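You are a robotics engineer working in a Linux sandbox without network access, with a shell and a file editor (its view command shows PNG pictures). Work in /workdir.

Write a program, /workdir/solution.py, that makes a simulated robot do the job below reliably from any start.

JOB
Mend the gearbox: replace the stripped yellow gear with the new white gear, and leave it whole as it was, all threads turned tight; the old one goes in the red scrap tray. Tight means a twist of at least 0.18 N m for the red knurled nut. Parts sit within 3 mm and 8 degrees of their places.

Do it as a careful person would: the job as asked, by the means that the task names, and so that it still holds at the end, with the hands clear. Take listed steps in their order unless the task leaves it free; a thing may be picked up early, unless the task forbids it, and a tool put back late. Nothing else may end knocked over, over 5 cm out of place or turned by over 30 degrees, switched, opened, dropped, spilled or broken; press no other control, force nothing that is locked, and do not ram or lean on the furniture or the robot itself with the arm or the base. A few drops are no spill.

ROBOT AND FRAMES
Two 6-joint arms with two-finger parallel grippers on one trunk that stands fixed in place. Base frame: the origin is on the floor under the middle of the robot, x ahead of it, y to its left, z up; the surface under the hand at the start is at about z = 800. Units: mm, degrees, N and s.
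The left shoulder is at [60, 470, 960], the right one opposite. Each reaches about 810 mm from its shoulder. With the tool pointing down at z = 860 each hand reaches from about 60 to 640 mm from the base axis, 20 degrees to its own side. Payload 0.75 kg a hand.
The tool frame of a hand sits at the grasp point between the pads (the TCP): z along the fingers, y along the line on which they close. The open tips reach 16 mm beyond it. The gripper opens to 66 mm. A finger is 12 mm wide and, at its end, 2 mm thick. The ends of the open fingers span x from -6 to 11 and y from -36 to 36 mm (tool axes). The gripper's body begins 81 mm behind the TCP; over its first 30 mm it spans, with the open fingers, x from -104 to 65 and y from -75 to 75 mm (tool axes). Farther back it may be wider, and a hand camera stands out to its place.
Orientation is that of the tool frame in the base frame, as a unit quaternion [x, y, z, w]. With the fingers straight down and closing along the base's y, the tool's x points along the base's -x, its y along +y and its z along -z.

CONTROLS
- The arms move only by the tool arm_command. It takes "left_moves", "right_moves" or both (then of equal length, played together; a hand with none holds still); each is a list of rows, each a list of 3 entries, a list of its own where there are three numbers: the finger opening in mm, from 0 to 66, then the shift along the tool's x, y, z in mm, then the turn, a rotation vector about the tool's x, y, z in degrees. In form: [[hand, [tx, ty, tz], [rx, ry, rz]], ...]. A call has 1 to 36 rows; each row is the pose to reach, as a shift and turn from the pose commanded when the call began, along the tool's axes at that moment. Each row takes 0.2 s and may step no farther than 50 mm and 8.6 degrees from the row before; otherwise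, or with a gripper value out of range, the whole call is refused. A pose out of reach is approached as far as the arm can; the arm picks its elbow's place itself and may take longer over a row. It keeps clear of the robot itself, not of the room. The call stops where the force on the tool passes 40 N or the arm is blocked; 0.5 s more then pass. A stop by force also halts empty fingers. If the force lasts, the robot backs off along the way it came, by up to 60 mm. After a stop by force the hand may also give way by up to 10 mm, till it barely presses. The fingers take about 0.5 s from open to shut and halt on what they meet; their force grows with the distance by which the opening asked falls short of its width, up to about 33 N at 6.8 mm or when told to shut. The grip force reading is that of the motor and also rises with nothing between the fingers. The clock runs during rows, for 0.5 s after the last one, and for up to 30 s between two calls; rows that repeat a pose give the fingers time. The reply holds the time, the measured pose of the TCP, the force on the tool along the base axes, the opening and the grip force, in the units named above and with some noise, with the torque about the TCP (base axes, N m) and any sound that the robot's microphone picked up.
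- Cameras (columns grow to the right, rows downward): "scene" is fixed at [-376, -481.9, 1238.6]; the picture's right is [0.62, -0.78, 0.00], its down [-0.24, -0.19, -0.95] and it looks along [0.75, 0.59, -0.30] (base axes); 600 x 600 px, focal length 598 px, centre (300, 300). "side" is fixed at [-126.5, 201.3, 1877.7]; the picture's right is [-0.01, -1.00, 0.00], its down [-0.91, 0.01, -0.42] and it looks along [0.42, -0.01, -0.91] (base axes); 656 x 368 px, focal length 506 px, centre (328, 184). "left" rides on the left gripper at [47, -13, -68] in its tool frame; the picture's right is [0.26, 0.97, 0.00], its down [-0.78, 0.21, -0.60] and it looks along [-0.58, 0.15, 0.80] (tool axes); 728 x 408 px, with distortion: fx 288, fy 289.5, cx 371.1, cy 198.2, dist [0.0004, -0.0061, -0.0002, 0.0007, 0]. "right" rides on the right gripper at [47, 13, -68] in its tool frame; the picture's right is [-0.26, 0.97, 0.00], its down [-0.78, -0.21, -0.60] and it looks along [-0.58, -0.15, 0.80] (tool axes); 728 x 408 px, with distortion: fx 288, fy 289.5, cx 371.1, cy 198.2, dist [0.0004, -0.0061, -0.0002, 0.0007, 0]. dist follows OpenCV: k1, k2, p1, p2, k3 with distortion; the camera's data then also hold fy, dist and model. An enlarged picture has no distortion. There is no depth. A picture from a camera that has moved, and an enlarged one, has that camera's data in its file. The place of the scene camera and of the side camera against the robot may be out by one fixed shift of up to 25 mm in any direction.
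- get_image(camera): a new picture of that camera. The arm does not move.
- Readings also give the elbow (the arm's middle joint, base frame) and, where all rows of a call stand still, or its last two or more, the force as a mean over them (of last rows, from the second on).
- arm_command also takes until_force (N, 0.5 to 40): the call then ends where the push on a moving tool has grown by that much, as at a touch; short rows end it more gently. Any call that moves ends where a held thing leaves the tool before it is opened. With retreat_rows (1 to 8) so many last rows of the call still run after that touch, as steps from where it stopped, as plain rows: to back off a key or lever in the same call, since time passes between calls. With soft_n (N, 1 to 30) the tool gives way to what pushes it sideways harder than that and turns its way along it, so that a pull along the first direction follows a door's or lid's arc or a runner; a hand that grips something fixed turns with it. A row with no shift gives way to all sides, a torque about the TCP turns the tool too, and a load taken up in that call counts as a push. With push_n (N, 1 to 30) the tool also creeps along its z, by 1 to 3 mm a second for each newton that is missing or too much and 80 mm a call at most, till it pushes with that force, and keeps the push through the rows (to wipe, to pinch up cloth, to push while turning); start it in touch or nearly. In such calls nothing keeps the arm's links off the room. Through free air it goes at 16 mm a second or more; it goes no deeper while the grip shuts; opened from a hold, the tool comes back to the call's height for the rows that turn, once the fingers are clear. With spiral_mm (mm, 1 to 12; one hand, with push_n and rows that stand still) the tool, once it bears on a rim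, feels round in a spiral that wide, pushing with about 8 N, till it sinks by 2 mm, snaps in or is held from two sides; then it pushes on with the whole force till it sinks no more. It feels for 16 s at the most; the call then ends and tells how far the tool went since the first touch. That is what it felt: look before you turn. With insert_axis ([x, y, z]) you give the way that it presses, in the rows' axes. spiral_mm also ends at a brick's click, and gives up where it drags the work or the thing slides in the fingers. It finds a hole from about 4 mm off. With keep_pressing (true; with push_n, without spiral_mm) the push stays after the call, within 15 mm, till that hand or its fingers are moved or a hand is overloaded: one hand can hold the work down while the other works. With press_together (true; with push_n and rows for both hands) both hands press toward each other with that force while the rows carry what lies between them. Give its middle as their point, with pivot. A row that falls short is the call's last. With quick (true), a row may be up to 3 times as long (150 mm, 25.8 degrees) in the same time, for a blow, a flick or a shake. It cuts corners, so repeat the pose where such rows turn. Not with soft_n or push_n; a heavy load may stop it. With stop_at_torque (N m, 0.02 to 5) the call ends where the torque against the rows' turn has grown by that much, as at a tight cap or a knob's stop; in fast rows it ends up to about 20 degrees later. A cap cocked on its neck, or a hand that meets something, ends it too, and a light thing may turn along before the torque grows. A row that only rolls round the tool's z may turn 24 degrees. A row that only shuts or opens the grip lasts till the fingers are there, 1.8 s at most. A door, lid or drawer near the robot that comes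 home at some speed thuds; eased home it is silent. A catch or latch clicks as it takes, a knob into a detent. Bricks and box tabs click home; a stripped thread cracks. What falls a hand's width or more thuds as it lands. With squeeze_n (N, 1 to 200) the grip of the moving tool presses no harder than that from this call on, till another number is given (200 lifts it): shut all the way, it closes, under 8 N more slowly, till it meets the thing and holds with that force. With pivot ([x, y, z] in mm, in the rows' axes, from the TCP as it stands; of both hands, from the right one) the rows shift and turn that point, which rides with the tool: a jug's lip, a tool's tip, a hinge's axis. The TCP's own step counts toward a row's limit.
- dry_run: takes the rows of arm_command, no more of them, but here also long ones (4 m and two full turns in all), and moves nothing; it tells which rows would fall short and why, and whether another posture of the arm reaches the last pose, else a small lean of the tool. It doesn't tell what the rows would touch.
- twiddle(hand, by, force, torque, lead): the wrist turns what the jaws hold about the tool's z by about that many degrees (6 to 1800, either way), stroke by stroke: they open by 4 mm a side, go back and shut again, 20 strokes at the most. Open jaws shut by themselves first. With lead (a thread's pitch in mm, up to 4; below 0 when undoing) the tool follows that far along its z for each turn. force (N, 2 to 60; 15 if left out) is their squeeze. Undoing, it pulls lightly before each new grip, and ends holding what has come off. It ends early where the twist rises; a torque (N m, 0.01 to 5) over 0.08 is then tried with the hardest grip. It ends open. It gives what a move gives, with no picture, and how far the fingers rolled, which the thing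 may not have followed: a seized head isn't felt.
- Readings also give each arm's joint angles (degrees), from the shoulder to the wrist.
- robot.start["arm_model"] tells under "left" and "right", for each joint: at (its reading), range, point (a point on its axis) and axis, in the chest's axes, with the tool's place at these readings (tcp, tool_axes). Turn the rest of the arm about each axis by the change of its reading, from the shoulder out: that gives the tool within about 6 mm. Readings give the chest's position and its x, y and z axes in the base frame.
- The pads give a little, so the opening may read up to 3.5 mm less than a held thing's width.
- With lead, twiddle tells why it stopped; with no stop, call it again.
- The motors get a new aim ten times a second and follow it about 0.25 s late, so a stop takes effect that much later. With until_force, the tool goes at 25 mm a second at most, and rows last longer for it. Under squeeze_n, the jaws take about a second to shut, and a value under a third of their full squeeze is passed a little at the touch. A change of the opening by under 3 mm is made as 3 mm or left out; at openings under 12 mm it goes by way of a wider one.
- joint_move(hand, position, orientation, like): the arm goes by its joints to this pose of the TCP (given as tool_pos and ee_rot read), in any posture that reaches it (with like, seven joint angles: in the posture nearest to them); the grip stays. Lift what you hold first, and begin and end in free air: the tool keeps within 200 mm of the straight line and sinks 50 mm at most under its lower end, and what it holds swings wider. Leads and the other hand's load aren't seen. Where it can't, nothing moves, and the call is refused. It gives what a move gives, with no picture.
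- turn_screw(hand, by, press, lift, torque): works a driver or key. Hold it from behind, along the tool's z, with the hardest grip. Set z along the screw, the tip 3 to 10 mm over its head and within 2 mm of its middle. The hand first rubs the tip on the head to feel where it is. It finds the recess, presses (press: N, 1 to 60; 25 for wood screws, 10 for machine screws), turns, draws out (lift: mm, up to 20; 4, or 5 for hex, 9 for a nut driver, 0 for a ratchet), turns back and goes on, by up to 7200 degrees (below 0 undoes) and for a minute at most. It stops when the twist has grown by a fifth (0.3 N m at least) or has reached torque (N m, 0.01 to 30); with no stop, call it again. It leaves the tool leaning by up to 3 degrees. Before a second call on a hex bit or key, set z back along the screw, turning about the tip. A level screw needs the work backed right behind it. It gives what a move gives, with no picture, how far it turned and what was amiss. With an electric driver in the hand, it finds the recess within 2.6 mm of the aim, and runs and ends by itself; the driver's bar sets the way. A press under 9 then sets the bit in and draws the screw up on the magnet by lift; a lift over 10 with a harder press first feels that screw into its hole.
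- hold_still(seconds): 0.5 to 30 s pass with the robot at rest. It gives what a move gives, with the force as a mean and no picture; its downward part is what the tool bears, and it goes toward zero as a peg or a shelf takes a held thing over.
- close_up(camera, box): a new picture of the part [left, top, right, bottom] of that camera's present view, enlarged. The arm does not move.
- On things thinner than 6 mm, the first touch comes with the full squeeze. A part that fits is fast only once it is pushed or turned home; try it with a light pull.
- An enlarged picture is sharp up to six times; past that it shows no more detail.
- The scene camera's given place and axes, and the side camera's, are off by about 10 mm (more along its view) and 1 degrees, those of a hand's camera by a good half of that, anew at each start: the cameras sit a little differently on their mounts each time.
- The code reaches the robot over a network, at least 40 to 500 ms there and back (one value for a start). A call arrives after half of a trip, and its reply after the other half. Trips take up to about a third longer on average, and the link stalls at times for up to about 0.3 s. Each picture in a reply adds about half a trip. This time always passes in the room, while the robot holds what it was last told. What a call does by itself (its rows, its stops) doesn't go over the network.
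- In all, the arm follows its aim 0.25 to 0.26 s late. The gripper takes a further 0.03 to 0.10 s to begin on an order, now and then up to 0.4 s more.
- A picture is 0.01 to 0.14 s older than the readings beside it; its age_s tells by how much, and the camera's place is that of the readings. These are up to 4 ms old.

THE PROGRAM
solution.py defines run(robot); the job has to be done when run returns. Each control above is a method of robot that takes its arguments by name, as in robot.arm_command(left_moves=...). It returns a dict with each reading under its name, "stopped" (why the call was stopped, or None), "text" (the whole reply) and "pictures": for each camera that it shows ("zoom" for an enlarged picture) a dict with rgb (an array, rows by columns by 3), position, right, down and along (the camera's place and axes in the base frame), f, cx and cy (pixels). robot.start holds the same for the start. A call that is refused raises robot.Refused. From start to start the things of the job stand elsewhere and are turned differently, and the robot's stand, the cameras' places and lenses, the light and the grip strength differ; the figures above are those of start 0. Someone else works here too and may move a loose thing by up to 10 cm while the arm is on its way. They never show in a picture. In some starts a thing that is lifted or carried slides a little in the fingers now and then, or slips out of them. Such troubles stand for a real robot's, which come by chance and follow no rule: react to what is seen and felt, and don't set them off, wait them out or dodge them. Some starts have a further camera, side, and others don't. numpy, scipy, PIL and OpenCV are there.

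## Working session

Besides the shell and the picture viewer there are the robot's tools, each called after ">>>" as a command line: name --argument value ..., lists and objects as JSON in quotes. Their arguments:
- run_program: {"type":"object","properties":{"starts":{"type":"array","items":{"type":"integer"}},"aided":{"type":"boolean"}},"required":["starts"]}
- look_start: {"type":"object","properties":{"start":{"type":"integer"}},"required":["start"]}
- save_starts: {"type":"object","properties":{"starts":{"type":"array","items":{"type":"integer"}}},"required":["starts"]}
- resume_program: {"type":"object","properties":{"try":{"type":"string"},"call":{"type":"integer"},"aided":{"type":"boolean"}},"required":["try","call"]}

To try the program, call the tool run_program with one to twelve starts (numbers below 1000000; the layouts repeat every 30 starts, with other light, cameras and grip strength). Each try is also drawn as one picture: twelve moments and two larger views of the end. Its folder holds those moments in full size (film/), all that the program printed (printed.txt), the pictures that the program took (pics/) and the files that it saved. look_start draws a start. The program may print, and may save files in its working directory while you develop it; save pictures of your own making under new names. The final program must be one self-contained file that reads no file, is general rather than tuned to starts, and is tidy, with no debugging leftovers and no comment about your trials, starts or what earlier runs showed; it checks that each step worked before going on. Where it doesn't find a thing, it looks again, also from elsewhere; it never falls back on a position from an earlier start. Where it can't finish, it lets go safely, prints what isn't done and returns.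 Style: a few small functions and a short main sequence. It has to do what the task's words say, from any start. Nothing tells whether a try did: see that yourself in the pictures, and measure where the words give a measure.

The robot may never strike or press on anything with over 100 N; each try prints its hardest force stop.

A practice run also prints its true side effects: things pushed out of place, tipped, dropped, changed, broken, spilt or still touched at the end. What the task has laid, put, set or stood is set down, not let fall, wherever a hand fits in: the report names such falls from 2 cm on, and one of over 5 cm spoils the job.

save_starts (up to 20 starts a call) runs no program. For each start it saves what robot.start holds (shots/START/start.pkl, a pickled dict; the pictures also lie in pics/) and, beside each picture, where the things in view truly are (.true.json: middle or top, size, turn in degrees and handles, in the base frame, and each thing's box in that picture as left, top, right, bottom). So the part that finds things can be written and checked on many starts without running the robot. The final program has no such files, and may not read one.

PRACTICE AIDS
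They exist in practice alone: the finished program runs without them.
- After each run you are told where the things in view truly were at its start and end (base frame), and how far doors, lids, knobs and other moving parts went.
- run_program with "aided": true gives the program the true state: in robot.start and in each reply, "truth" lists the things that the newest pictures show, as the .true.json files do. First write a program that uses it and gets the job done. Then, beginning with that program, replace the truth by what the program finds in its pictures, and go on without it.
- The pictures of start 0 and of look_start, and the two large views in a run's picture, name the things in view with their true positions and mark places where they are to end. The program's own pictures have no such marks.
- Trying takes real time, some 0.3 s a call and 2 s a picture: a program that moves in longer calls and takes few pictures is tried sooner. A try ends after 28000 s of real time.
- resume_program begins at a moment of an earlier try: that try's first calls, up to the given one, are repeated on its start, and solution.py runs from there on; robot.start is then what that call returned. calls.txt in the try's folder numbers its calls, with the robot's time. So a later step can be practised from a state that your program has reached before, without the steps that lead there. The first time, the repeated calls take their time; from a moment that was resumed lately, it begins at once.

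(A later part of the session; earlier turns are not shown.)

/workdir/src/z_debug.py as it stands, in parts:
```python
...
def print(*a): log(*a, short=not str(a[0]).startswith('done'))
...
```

View /workdir/view/final_038.png

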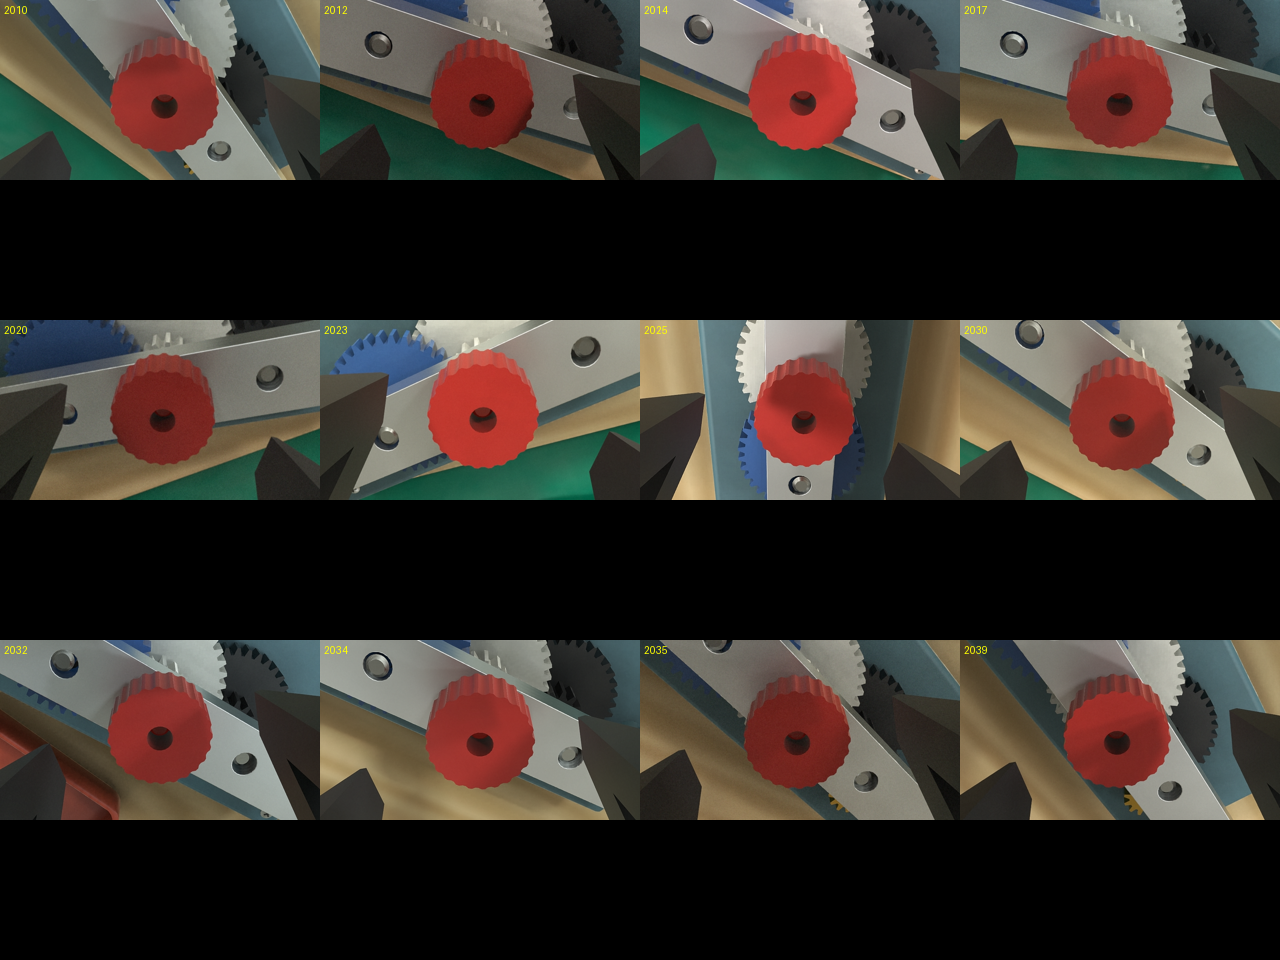

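```bash
cd /workdir; grep -n "^def carry" -B95 -A60 solution.py | cut -c1-150; for d in runs/035_* runs/038_*; do echo "$d calls $(wc -l < $d/calls.txt) zooms $(grep -c close_up $d/calls.txt) images $(grep -c get_image $d/calls.txt) $( [ -f $d/log.txt ] && grep -ci 'held thing left\|lost\|Missing' $d/log.txt)"; done
```

```text
1044-    arm.hold(name, place)
1045-    bench.put(name, place)
1046-    clear = up(headroom(bench, name, place)) @ arm.tool
1047-    arm.move(clear, 5, free=False)
1048-    arm.settle(clear, 2.5, 2)
1049-
1050-
1051-def holding_pose(bench, arm, place):
1052-    tool = best_turn(bench, arm, arm.load, place, inv(arm.held), bench.obstacles(arm.load))[1]
1053-    if tool is None:
1054-        raise Missing()
1055-    return tool
1056-
1057-
1058-def rests_on(view, kind, place, goal, inner, outer):
1059-    """Whether a band round a part's footprint shows the tray's floor, or bare board or mat, as its goal asks."""
1060-    spots = lattice(span(100, 3), span(100, 3), 0)
1061-    out = beyond(kind, spots)
1062-    seen = {k: v.sum() for k, v in view.colours(apply(place, spots[(out > inner) & (out < outer)])).items()}
1063-    colour = 'red' if goal.what == 'tray' else 'wood' if goal.place[2, 3] > BOARD_Z - BOARD_THICKNESS / 2 else 'mat'
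1064-    return seen[colour] >= 0.85 * sum(seen.values())
1065-
1066-
1067-def set_down(bench, arm, goal):
1068-    """Put the held part on the board, the mat or the tray's floor, and see that it lies there."""
1069-    name, kind = arm.load, KINDS[arm.load]
1070-    tool = holding_pose(bench, arm, goal.place)
1071-    places = [pose(shift) @ tool @ arm.held for shift in sorted(lattice(span(10, 5), span(10, 5), 0), key=norm)]
1072-    view = arm.look(lookout(arm, tool))
1073-    place = next((place for place in places if rests_on(view, kind, place, goal, -99, 8)), None)
1074-    if place is None:
1075-        bench.taken.append(goal.place)
1076-        raise Missing('tray' if goal.what == 'tray' else None)
1077-    tool = place @ inv(arm.held)
1078-    arm.travel(up(28) @ tool)
1079-    arm.move(up(-4) @ tool, 4, free=False)
1080-    bench.put(name, up(goal.place[2, 3] - (arm.tool @ arm.held)[2, 3]) @ arm.release())
1081-    arm.move(up(35) @ arm.tool, 8)
1082-    view = arm.look()
1083-    if not sight(bench, arm, view, name, bench.place(name), 40):
1084-        raise Missing(name)
1085-    if goal.what == 'tray' and not rests_on(view.block(bench.place(name), kind.shape.solids), kind, place, goal, 5, 14):
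1086-        raise Missing('tray')
1087-
1088-
1089-def feel_past(arm, mark, push):
1090-    """Lower the held part past a pose on its shaft, aiming at least `push` mm under it and feeling round at a touch."""
1091-    bias = np.zeros(2)
1092-    for k in range(12):
1093-        probe = bias + (k > 3) * 0.3 * k * np.array([np.cos(2.4 * k), np.sin(2.4 * k)])
1094-        arm.move(pose((*probe, -push - 0.35 * k)) @ mark @ inv(arm.held), 1.5, free=False)
1095-        off = gap_between(mark, arm.tool @ arm.held)
1096-        if off[2] < 0:
1097-            return True
1098-        bias = (bias - 0.5 * (off[:2] - probe + bias)).clip(-4, 4)
1099-    return False
1100-
1101-
1102-def lower_on(arm, seat, lowest):
1103-    """Lower the held part over the tips of its shafts and on down to a height; tells whether it went."""
1104-    kind, hand = KINDS[arm.load], seat @ inv(arm.held)
1105-    tips = np.subtract(kind.tips, kind.seat[2, 3])
1106-    marks = [(max(tip - 2, lowest + 2), 2.5) for tip in tips] + [(z, 5) for z in np.arange(tips[-1] - 13, 12, -10)]
1107-    arm.travel(up(tips[0] + 12) @ hand)
1108-    arm.settle(up(tips[0] + 4) @ hand, 1.2)
1109-    if not all(feel_past(arm, up(z) @ seat, push) for z, push in marks):
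1110-        arm.move(up(tips[0] + 12) @ hand, 4, free=False)
1111-        return False
1112-    arm.move(pose((*gap_between(hand, arm.tool)[:2] / 2, lowest - 3)) @ hand, 4, free=False)
1113-    return True
1114-
1115-
1116-def slip_on(bench, arm, goal):
1117-    """Put the held part on its shaft, down to its seat or thread; if it has slid or won't go, put it down for a new grip."""
1118-    name, lowest = arm.load, NUT_RISE * (arm.load == 'nut')
1119-    tool = holding_pose(bench, arm, goal.place)
1120-    turn = inv(goal.place) @ tool @ arm.held
1121-    check_housing(bench, arm, tool, 9)
1122-    seat = bench.place('housing') @ KINDS[name].seat @ turn
1123-    if norm(gap_between(arm.gripped, arm.held)[:3]) > 4.5 or not lower_on(arm, seat, lowest):
1124-        set_down(bench, arm, ground_goal(bench, name, goal.place))
1125-        raise Missing()
1126-    arm.release()
1127-    bench.mount(name, lowest)
1128-    arm.move(up(headroom(bench, name, seat)) @ arm.tool, 8)
1129-    if check_mounted(bench, arm, name, tool) > lowest + (1.7 if name == 'nut' else 2.5):
1130-        raise Missing()
1131-
1132-
1133-def goal_of(bench, name, what):
1134-    if what == 'seat':
1135-        return Goal(what, bench.place('housing') @ KINDS[name].seat)
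1136-    return Goal(what, up(TRAY_FLOOR) @ bench.place('tray')) if what == 'tray' else ground_goal(bench, name)
1137-
1138-
1139:def carry(bench, name, what):
1140-    """Carry a part to its goal, or else to a spot from which the other hand can; tells whether it is there."""
1141-    goal, obstacles = goal_of(bench, name, what), bench.obstacles(name)
1142-    starts = ways_to_start(bench, name, obstacles)
1143-    if route(bench, name, starts, goal.place, obstacles)[0] == np.inf:
1144-        goal = ground_goal(bench, name, goal.place)
1145-    _, tool, arm = route(bench, name, starts, goal.place, obstacles)
1146-    if not arm.load:
1147-        if goal.what == 'tray' and not look_at(bench, bench.call(arm), 'tray', bench.place('tray')):
1148-            raise Missing('tray')
1149-        take(bench, arm, name, tool)
1150-    put_down = slip_on if goal.what == 'seat' else set_down
1151-    put_down(bench, arm, goal if goal.what == 'ground' else goal_of(bench, name, what))
1152-    return goal.what == what
1153-
1154-
1155-def persist(bench, attempt, *args):
1156-    """Repeat an attempt till it works, looking for whatever goes missing or slips from the fingers."""
1157-    for _ in range(12):
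1158-        try:
1159-            if attempt(bench, *args):
1160-                return
1161-        except Missing as missing:
1162-            name, place = missing.name, missing.place
1163-            if place is not None and norm(gap_between(goal_of(bench, name, 'seat').place, place)[:2]) < 5:
1164-                bench.mount(name, sure=False)
1165-            elif name:
1166-                if place is not None:
1167-                    bench.put(name, flat(*place[:2, 3], BOARD_Z, yaw_of(place)))
1168-                hunt(bench, name)
1169-    raise Stuck('it does not work, try after try')
1170-
1171-
1172-# ---------------------------------------------------------------- the nut
1173-
1174-NUT, NUT_GRIP = KINDS['nut'], grips(22, pad=0)[0]
1175-STROKE = 290.0
1176-TIGHT = 0.24        # N m: the twist asked for, with a margin for the reading's noise
1177-
1178-
1179-def nut_pose(bench, arm, yaw):
1180-    """The tool's pose on the nut: upright, or leaning a little where the arm is at full stretch."""
1181-    tool = flat(*bench.place('nut')[:3, 3], yaw) @ NUT_GRIP
1182-    lean = np.clip(np.degrees((5 - arm.slack(tool)) / WRIST), 0, 4)
1183-    return pose(tool[:3, 3], apply(spin(arm.heading(tool)), (0, -lean, 0))) @ pose(turn=turn_of(tool))
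1184-
1185-
1186-def hand_on_nut(bench):
1187-    """Bring open fingers round the nut, closing across the bar; returns their arm."""
1188-    arm = max(bench.arms, key=lambda arm: arm.slack(bench.place('nut') @ NUT_GRIP))
1189-    heading = arm.heading(bench.place('nut') @ NUT_GRIP)
1190-    yaw = heading + wrap(yaw_of(bench.place('housing')) - heading, 180)
1191-    if arm.slack(nut_pose(bench, arm, yaw)) < 0:
1192-        raise Stuck('no hand reaches the nut')
1193-    arm.opening = 40
1194-    check_mounted(bench, bench.call(arm), 'nut', nut_pose(bench, arm, yaw))
1195-    for height in (12, 2):
1196-        arm.move(up(height) @ nut_pose(bench, arm, yaw), 8)
1197-    return arm
1198-
1199-
runs/035_start1001 calls 360 zooms 41 images 59 0
runs/035_start1008 calls 365 zooms 41 images 59 0
runs/035_start1014 calls 394 zooms 45 images 67 2
runs/035_start1016 calls 363 zooms 41 images 59 0
runs/035_start1017 calls 408 zooms 41 images 64 2
runs/035_start1019 calls 374 zooms 41 images 59 0
runs/035_start1021 calls 363 zooms 41 images 59 0
runs/035_start1023 calls 381 zooms 43 images 61 1
runs/035_start1024 calls 372 zooms 41 images 63 2
runs/035_start1027 calls 368 zooms 41 images 59 0
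runs/035_start1029 calls 361 zooms 41 images 59 0
runs/035_start1033 calls 388 zooms 45 images 64 1
runs/038_start2010 calls 356 zooms 41 images 61 
runs/038_start2012 calls 357 zooms 41 images 60 
runs/038_start2014 calls 371 zooms 43 images 62 
runs/038_start2017 calls 374 zooms 44 images 63 
runs/038_start2020 calls 366 zooms 41 images 59 
runs/038_start2023 calls 349 zooms 41 images 59 
runs/038_start2025 calls 341 zooms 41 images 59 
runs/038_start2030 calls 401 zooms 42 images 60 
runs/038_start2032 calls 351 zooms 41 images 59 
runs/038_start2034 calls 372 zooms 45 images 63 
runs/038_start2035 calls 378 zooms 41 images 59 
runs/038_start2039 calls 359 zooms 41 images 59 
```

```bash
cd /workdir; python3 - <<'E'
import glob, os, re
from PIL import Image, ImageDraw
def seq(d):
    return ''.join({'arm_command':'.','get_image':'G','close_up':'Z'}[l.split()[-1]] for l in open(d+'/calls.txt'))
for s in (2020,2010,2012,2014,2017,2030,2034):
    d=f'runs/038_start{s}'
    print(s, re.sub(r'\.+', lambda m:str(len(m.group())), seq(d)))
    calls=[l.split() for l in open(d+'/calls.txt')]
    z=sorted(p for p in glob.glob(d+'/pics/*.png') if 'zoom' in p)
    times=[c[1] for c in calls if c[-1]=='close_up']
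    sheet=Image.new('RGB',(8*200,6*113))
    for k,p in enumerate(z):
        im=Image.open(p).convert('RGB').resize((200,113))
        ImageDraw.Draw(im).text((2,2),f'{k} {times[k] if k<len(times) else ""}s',fill=(255,255,0))
        sheet.paste(im,(k%8*200,k//8*113))
    sheet.save(f'view/z_{s}.png')
E
```

```text
2020 4G1G1G2G1G4G1G1G2G1G4GZ4GZ8GZ8GZ5GZ7GZ5GZ4GZ6GZ4GZ4GZ2GZ4GZ2G7G5G2GZ10GZ4GZ4G2GZ9GZ5GZ4GZ1GZ7GZ13GZ1GZ1GZ7GZ11GZ1G1G7G9G1GZ1GZ6GZ12GZGZ7GZ8GZ4GZ4GZ4GZ5GZ4GZ5GZ7GZ2
2010 4G1G1G2G1G4G1G1G2G1G2GZ4GZ5GZ6GZ4GZ4GZ4GZ4GZ4GZ5GZ5GZ2GZ4GZ2G9G5G2GZ6GZ4GZ2G2GZ10GZ4GZ4GZ2GZ7GZ11GZ4GZ1GZ6GZ10GZ1G1G3G2G9G10G2GZ1GZ6GZ7GZGZ7GZ6GZ4GZ4GZ4GZ4GZ5GZ4GZ10GZ2
2012 3G1G1G2G1G4G1G1G2G1G2GZ4GZ5GZ4GZ5GZ5GZ5GZ5GZ4GZ5GZ4GZ3GZ4GZ2G6G6G5G2GZ6GZ4GZ2G2GZ9GZ4GZ4GZ2GZ9GZ16GZ4GZ1GZ6GZ9GZ1G1G8G12G1GZ1GZ6GZ5GZGZ7GZ5GZ5GZ4GZ5GZ4GZ4GZ5GZ9GZ2
2014 4G1G1G2G1G4G1G1G2G1G2GZ4GZ7GZ4GZ4GZ4GZ5GZ4GZ6GZ4GZ3GZ2GZ4GZ2G8G8G5G2GZ9GZ4GZ2G2GZ9GZ4GZ2GZ2GZ9GZ16GZ1GZ1GZ8GZ9GZ1G1G8G8G1GZ1GZ2GZ1GZ9GZ7GZGZ7GZ5GZ5GZ5GZ4GZ4GZ6GZ4GZ11GZ2
2017 4G1G1G2G1G4G1G1G2G1G2GZ4GZ8GZ4GZ6GZ4GZ4GZ4GZ4GZ8GZ3GZ2GZ4GZ4G6G5G4GZ9GZ4GZ2G2GZ7GZ4GZ4GZ1GZ2G2GZ2GZ1GZ6GZ11GZ4GZ1GZ9GZ8GZ4G1G7G9G4GZ1GZ8GZ8GZ1GZ7GZ5GZ4GZ5GZ5GZ4GZ6GZ4GZ9GZ2
2030 4G1G1G2G1G4G1G1G2G1G2GZ4GZ8GZ5GZ4GZ7GZ8GZ8GZ5GZ4GZ7GZ2GZ4GZ4G9G5G4GZ7GZ4GZ2G2GZ6GZ5GZ4GZ1GZ7GZ12GZ4GZ1GZ6GZ11GZ4G1G7G9G4GZ1GZ6GZ9GZGZ7GZ8GZ4GZ6GZ8GZ8GZ8GZ6GZ7GZ13GZ3
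2034 4G1G1G2G1G4G1G1G2G1G2GZ4GZ6GZ4GZ6GZ4GZ4GZ4GZ4GZ6GZ3GZ2GZ4GZ2G8G5G2GZ7GZ4GZ2G2GZ6GZ4GZ4GZ2GZ9GZ4GZ4GZ2GZ10GZ12GZ1GZ1GZ6GZ8GZ1G1G9G12G1GZ1GZ9GZ5GZGZ7GZ5GZ4GZ4GZ4GZ5GZ5GZ4GZ9GZ2
```

View /workdir/view/z_2034.png

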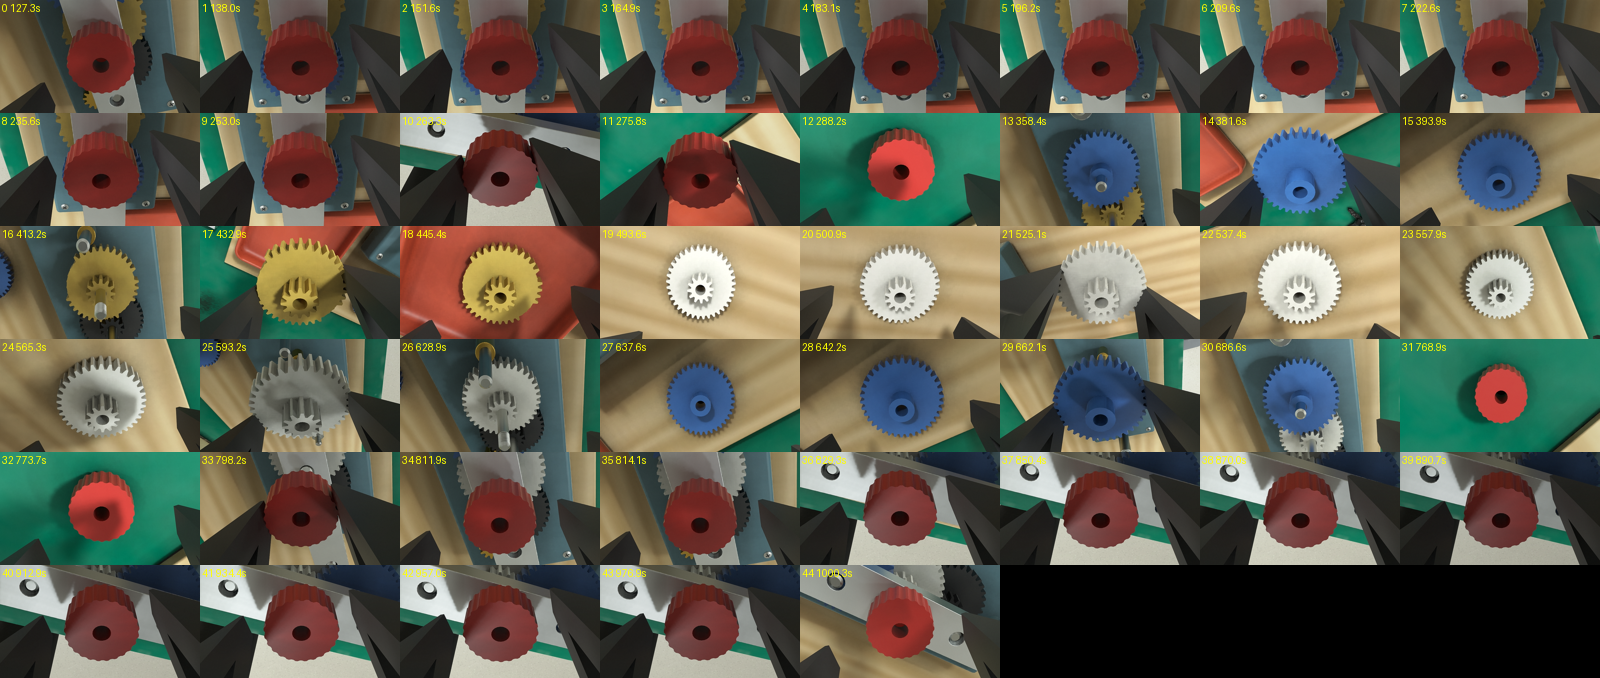

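View /workdir/view/z_2017.png

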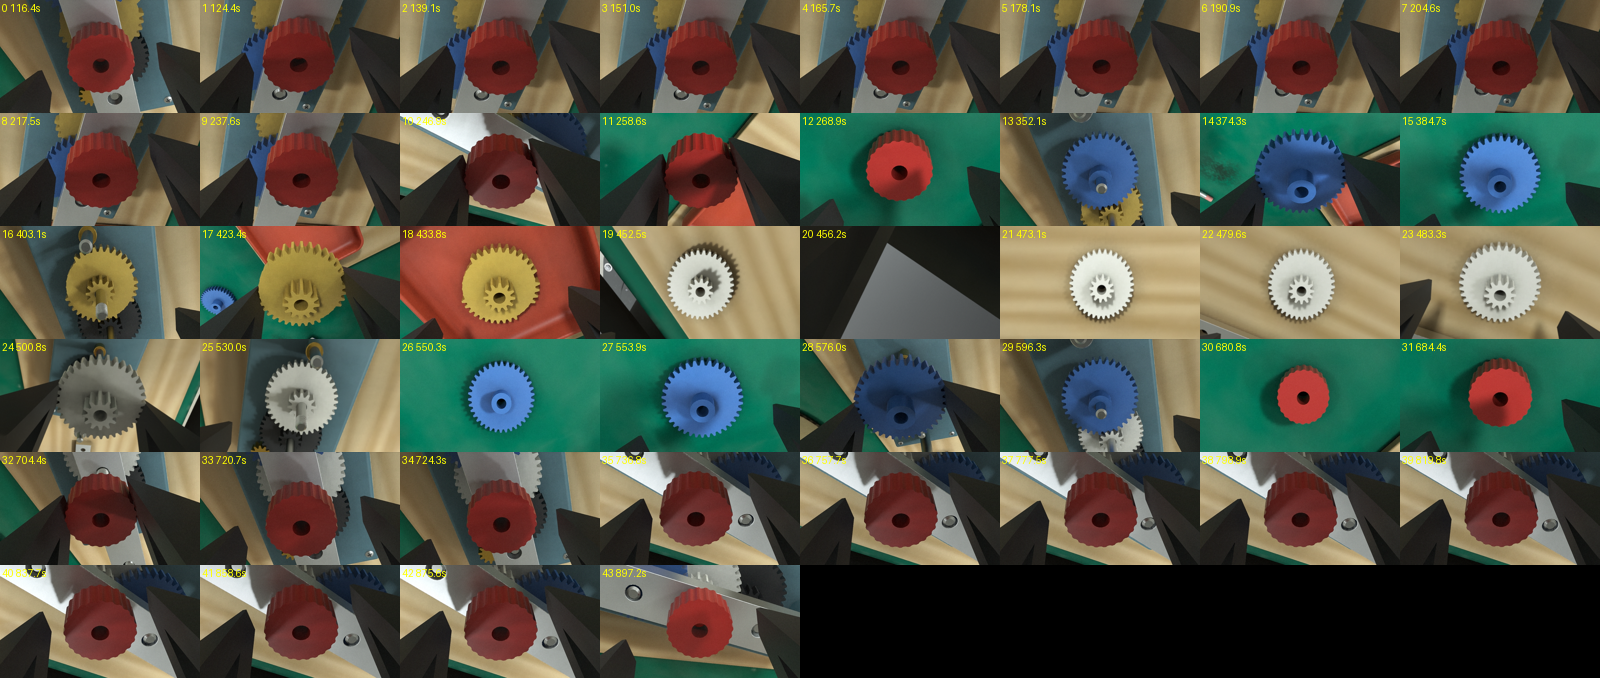

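View /workdir/view/z_2014.png

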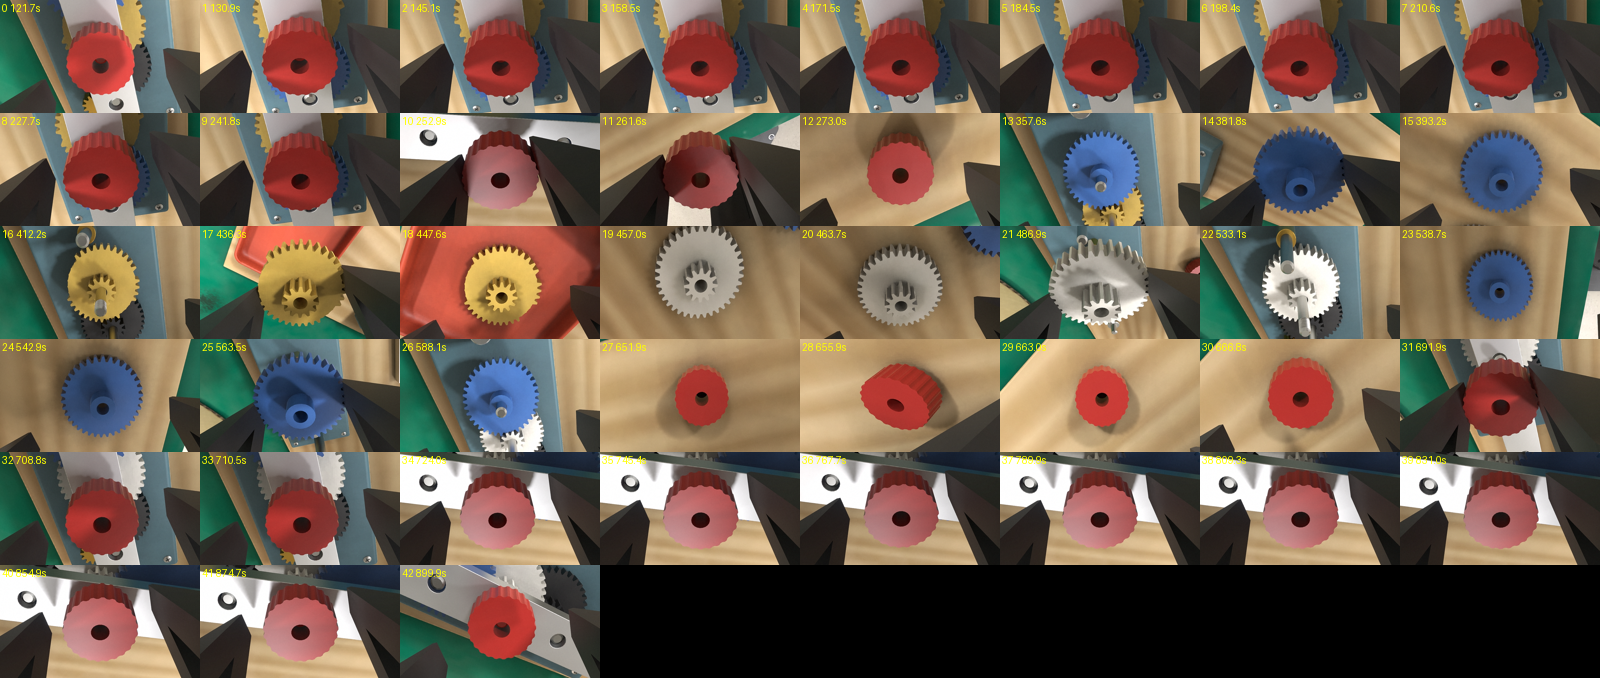

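View /workdir/view/z_2030.png

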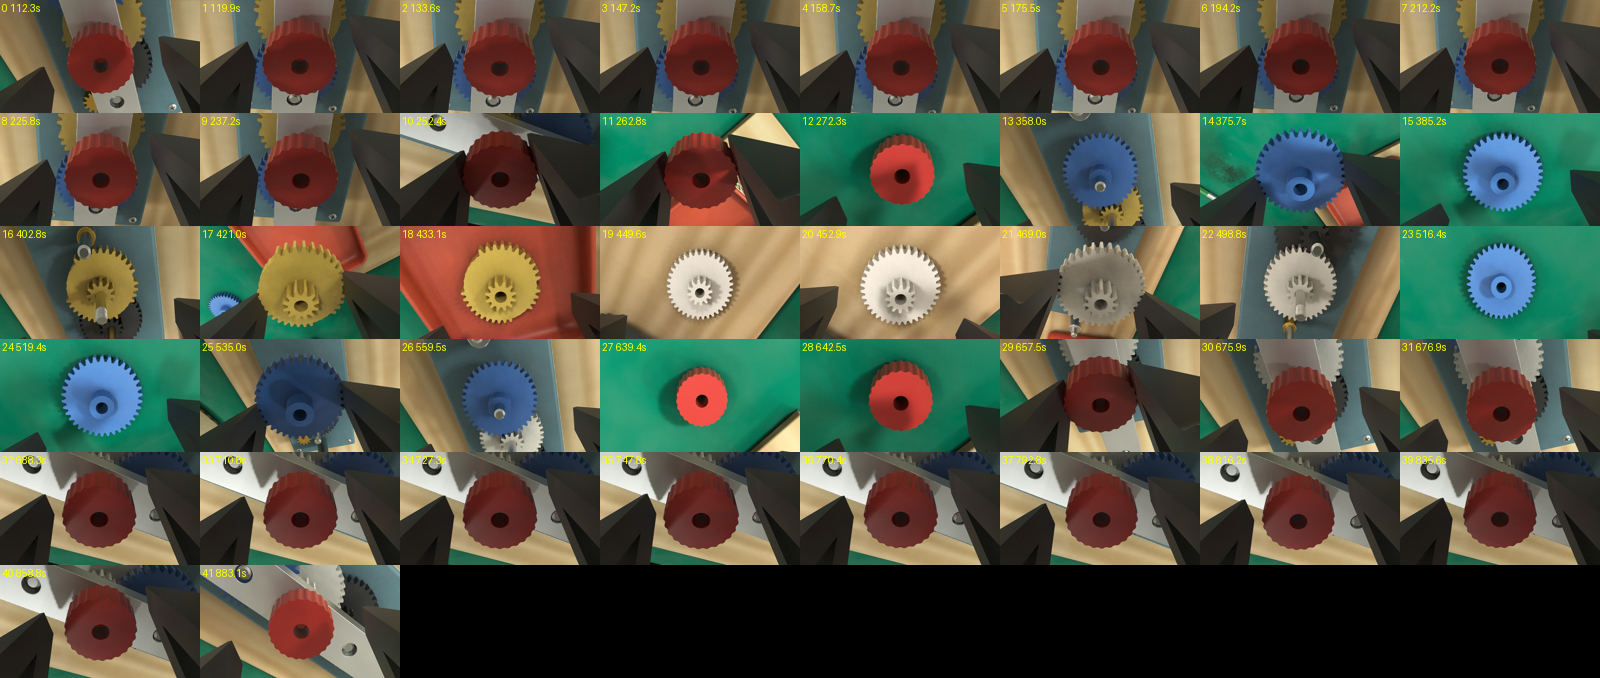

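```bash
cd /workdir; python3 - <<'E'
import glob
from PIL import Image, ImageDraw
sheet=Image.new('RGB',(4*400,4*224))
row=0
for s,(a,b) in ((2010,(26,27)),(2012,(12,13))):
    d=f'runs/038_start{s}'
    pics=sorted(glob.glob(d+'/pics/*.png'))
    z=[k for k,p in enumerate(pics) if 'zoom' in p]
    sel=pics[z[a]+1:z[b]]
    print(s,[p.split('/')[-1] for p in sel])
E
```

```text
2010 ['267_right.png', '269_right.png', '274_right.png', '277_right.png', '288_right.png', '300_right.png', '303_right.png']
2012 ['135_right.png', '143_right.png', '151_right.png', '158_right.png', '162_right.png']
```

```bash
cd /workdir; python3 - <<'E'
import glob
from PIL import Image, ImageDraw
sheet=Image.new('RGB',(3*520,4*291))
n=0
for s,(a,b) in ((2010,(26,27)),(2012,(12,13))):
    d=f'runs/038_start{s}'
    pics=sorted(glob.glob(d+'/pics/*.png'))
    z=[k for k,p in enumerate(pics) if 'zoom' in p]
    for p in pics[z[a]+1:z[b]]:
        im=Image.open(p).convert('RGB').resize((520,291))
        ImageDraw.Draw(im).text((2,2),f'{s} {p.split("/")[-1]}',fill=(255,255,0))
        sheet.paste(im,(n%3*520,n//3*291)); n+=1
sheet.save('view/bar_038.png')
E
```

```text
(no output)
```

View /workdir/view/bar_038.png

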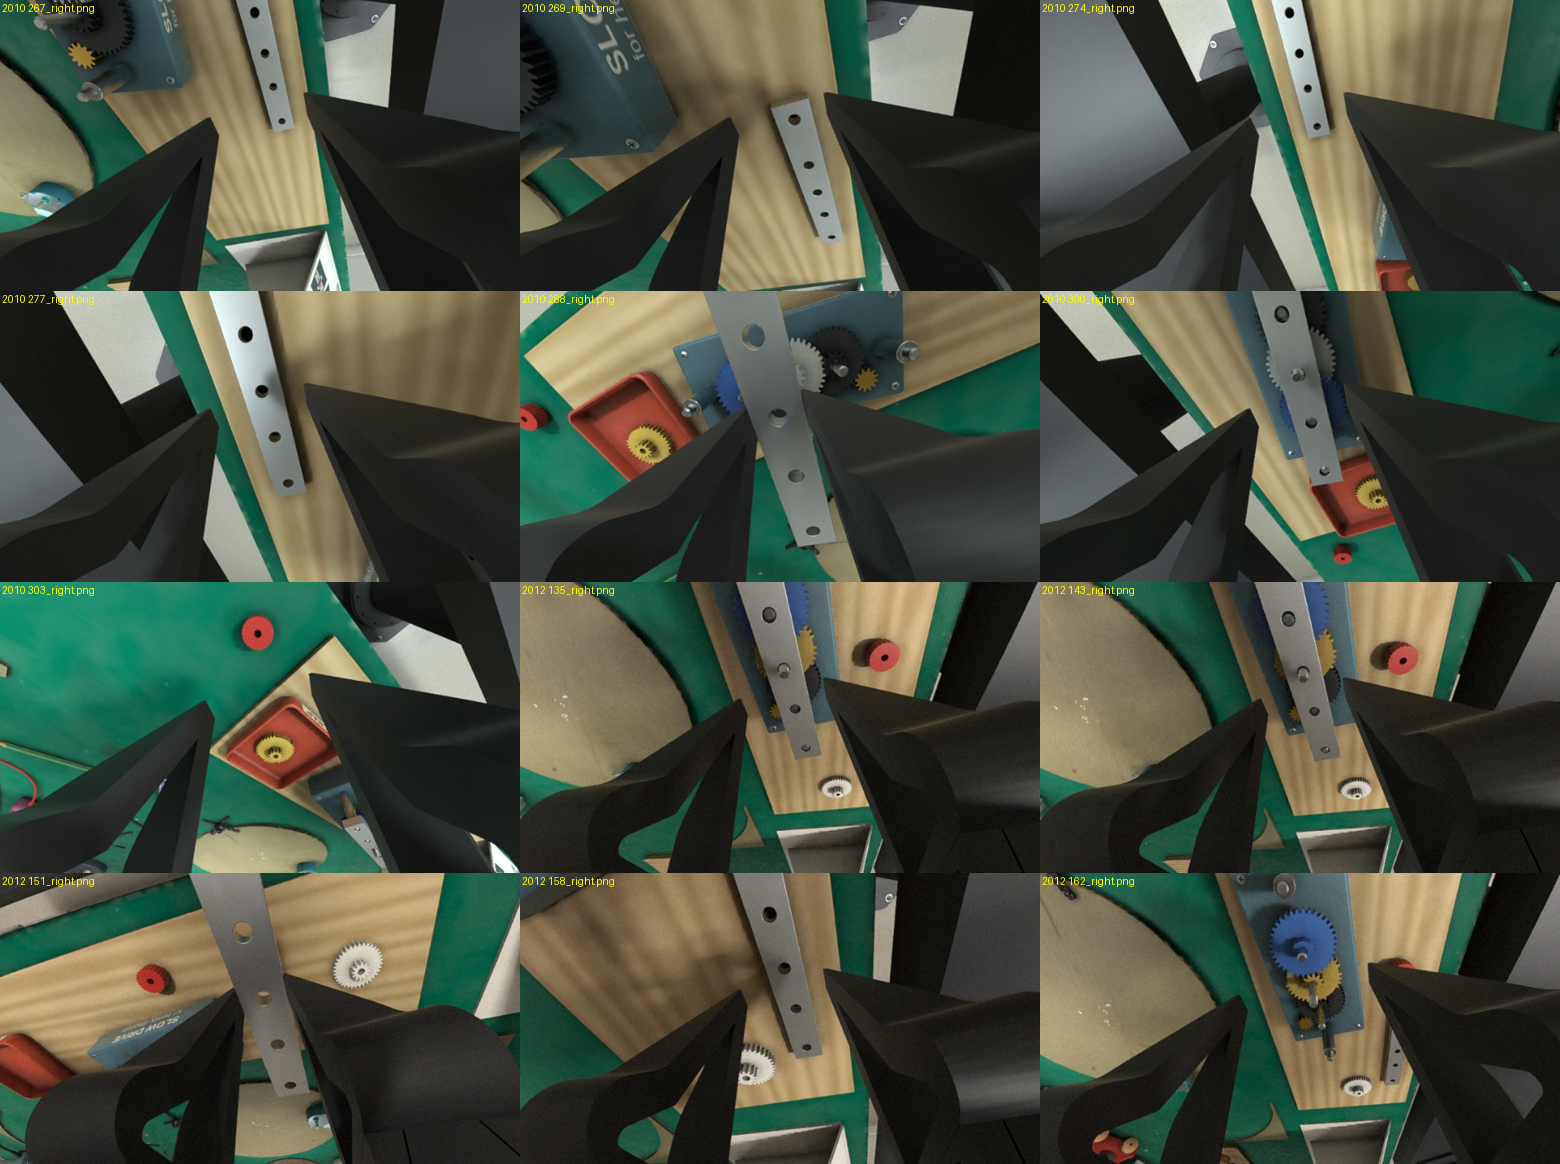

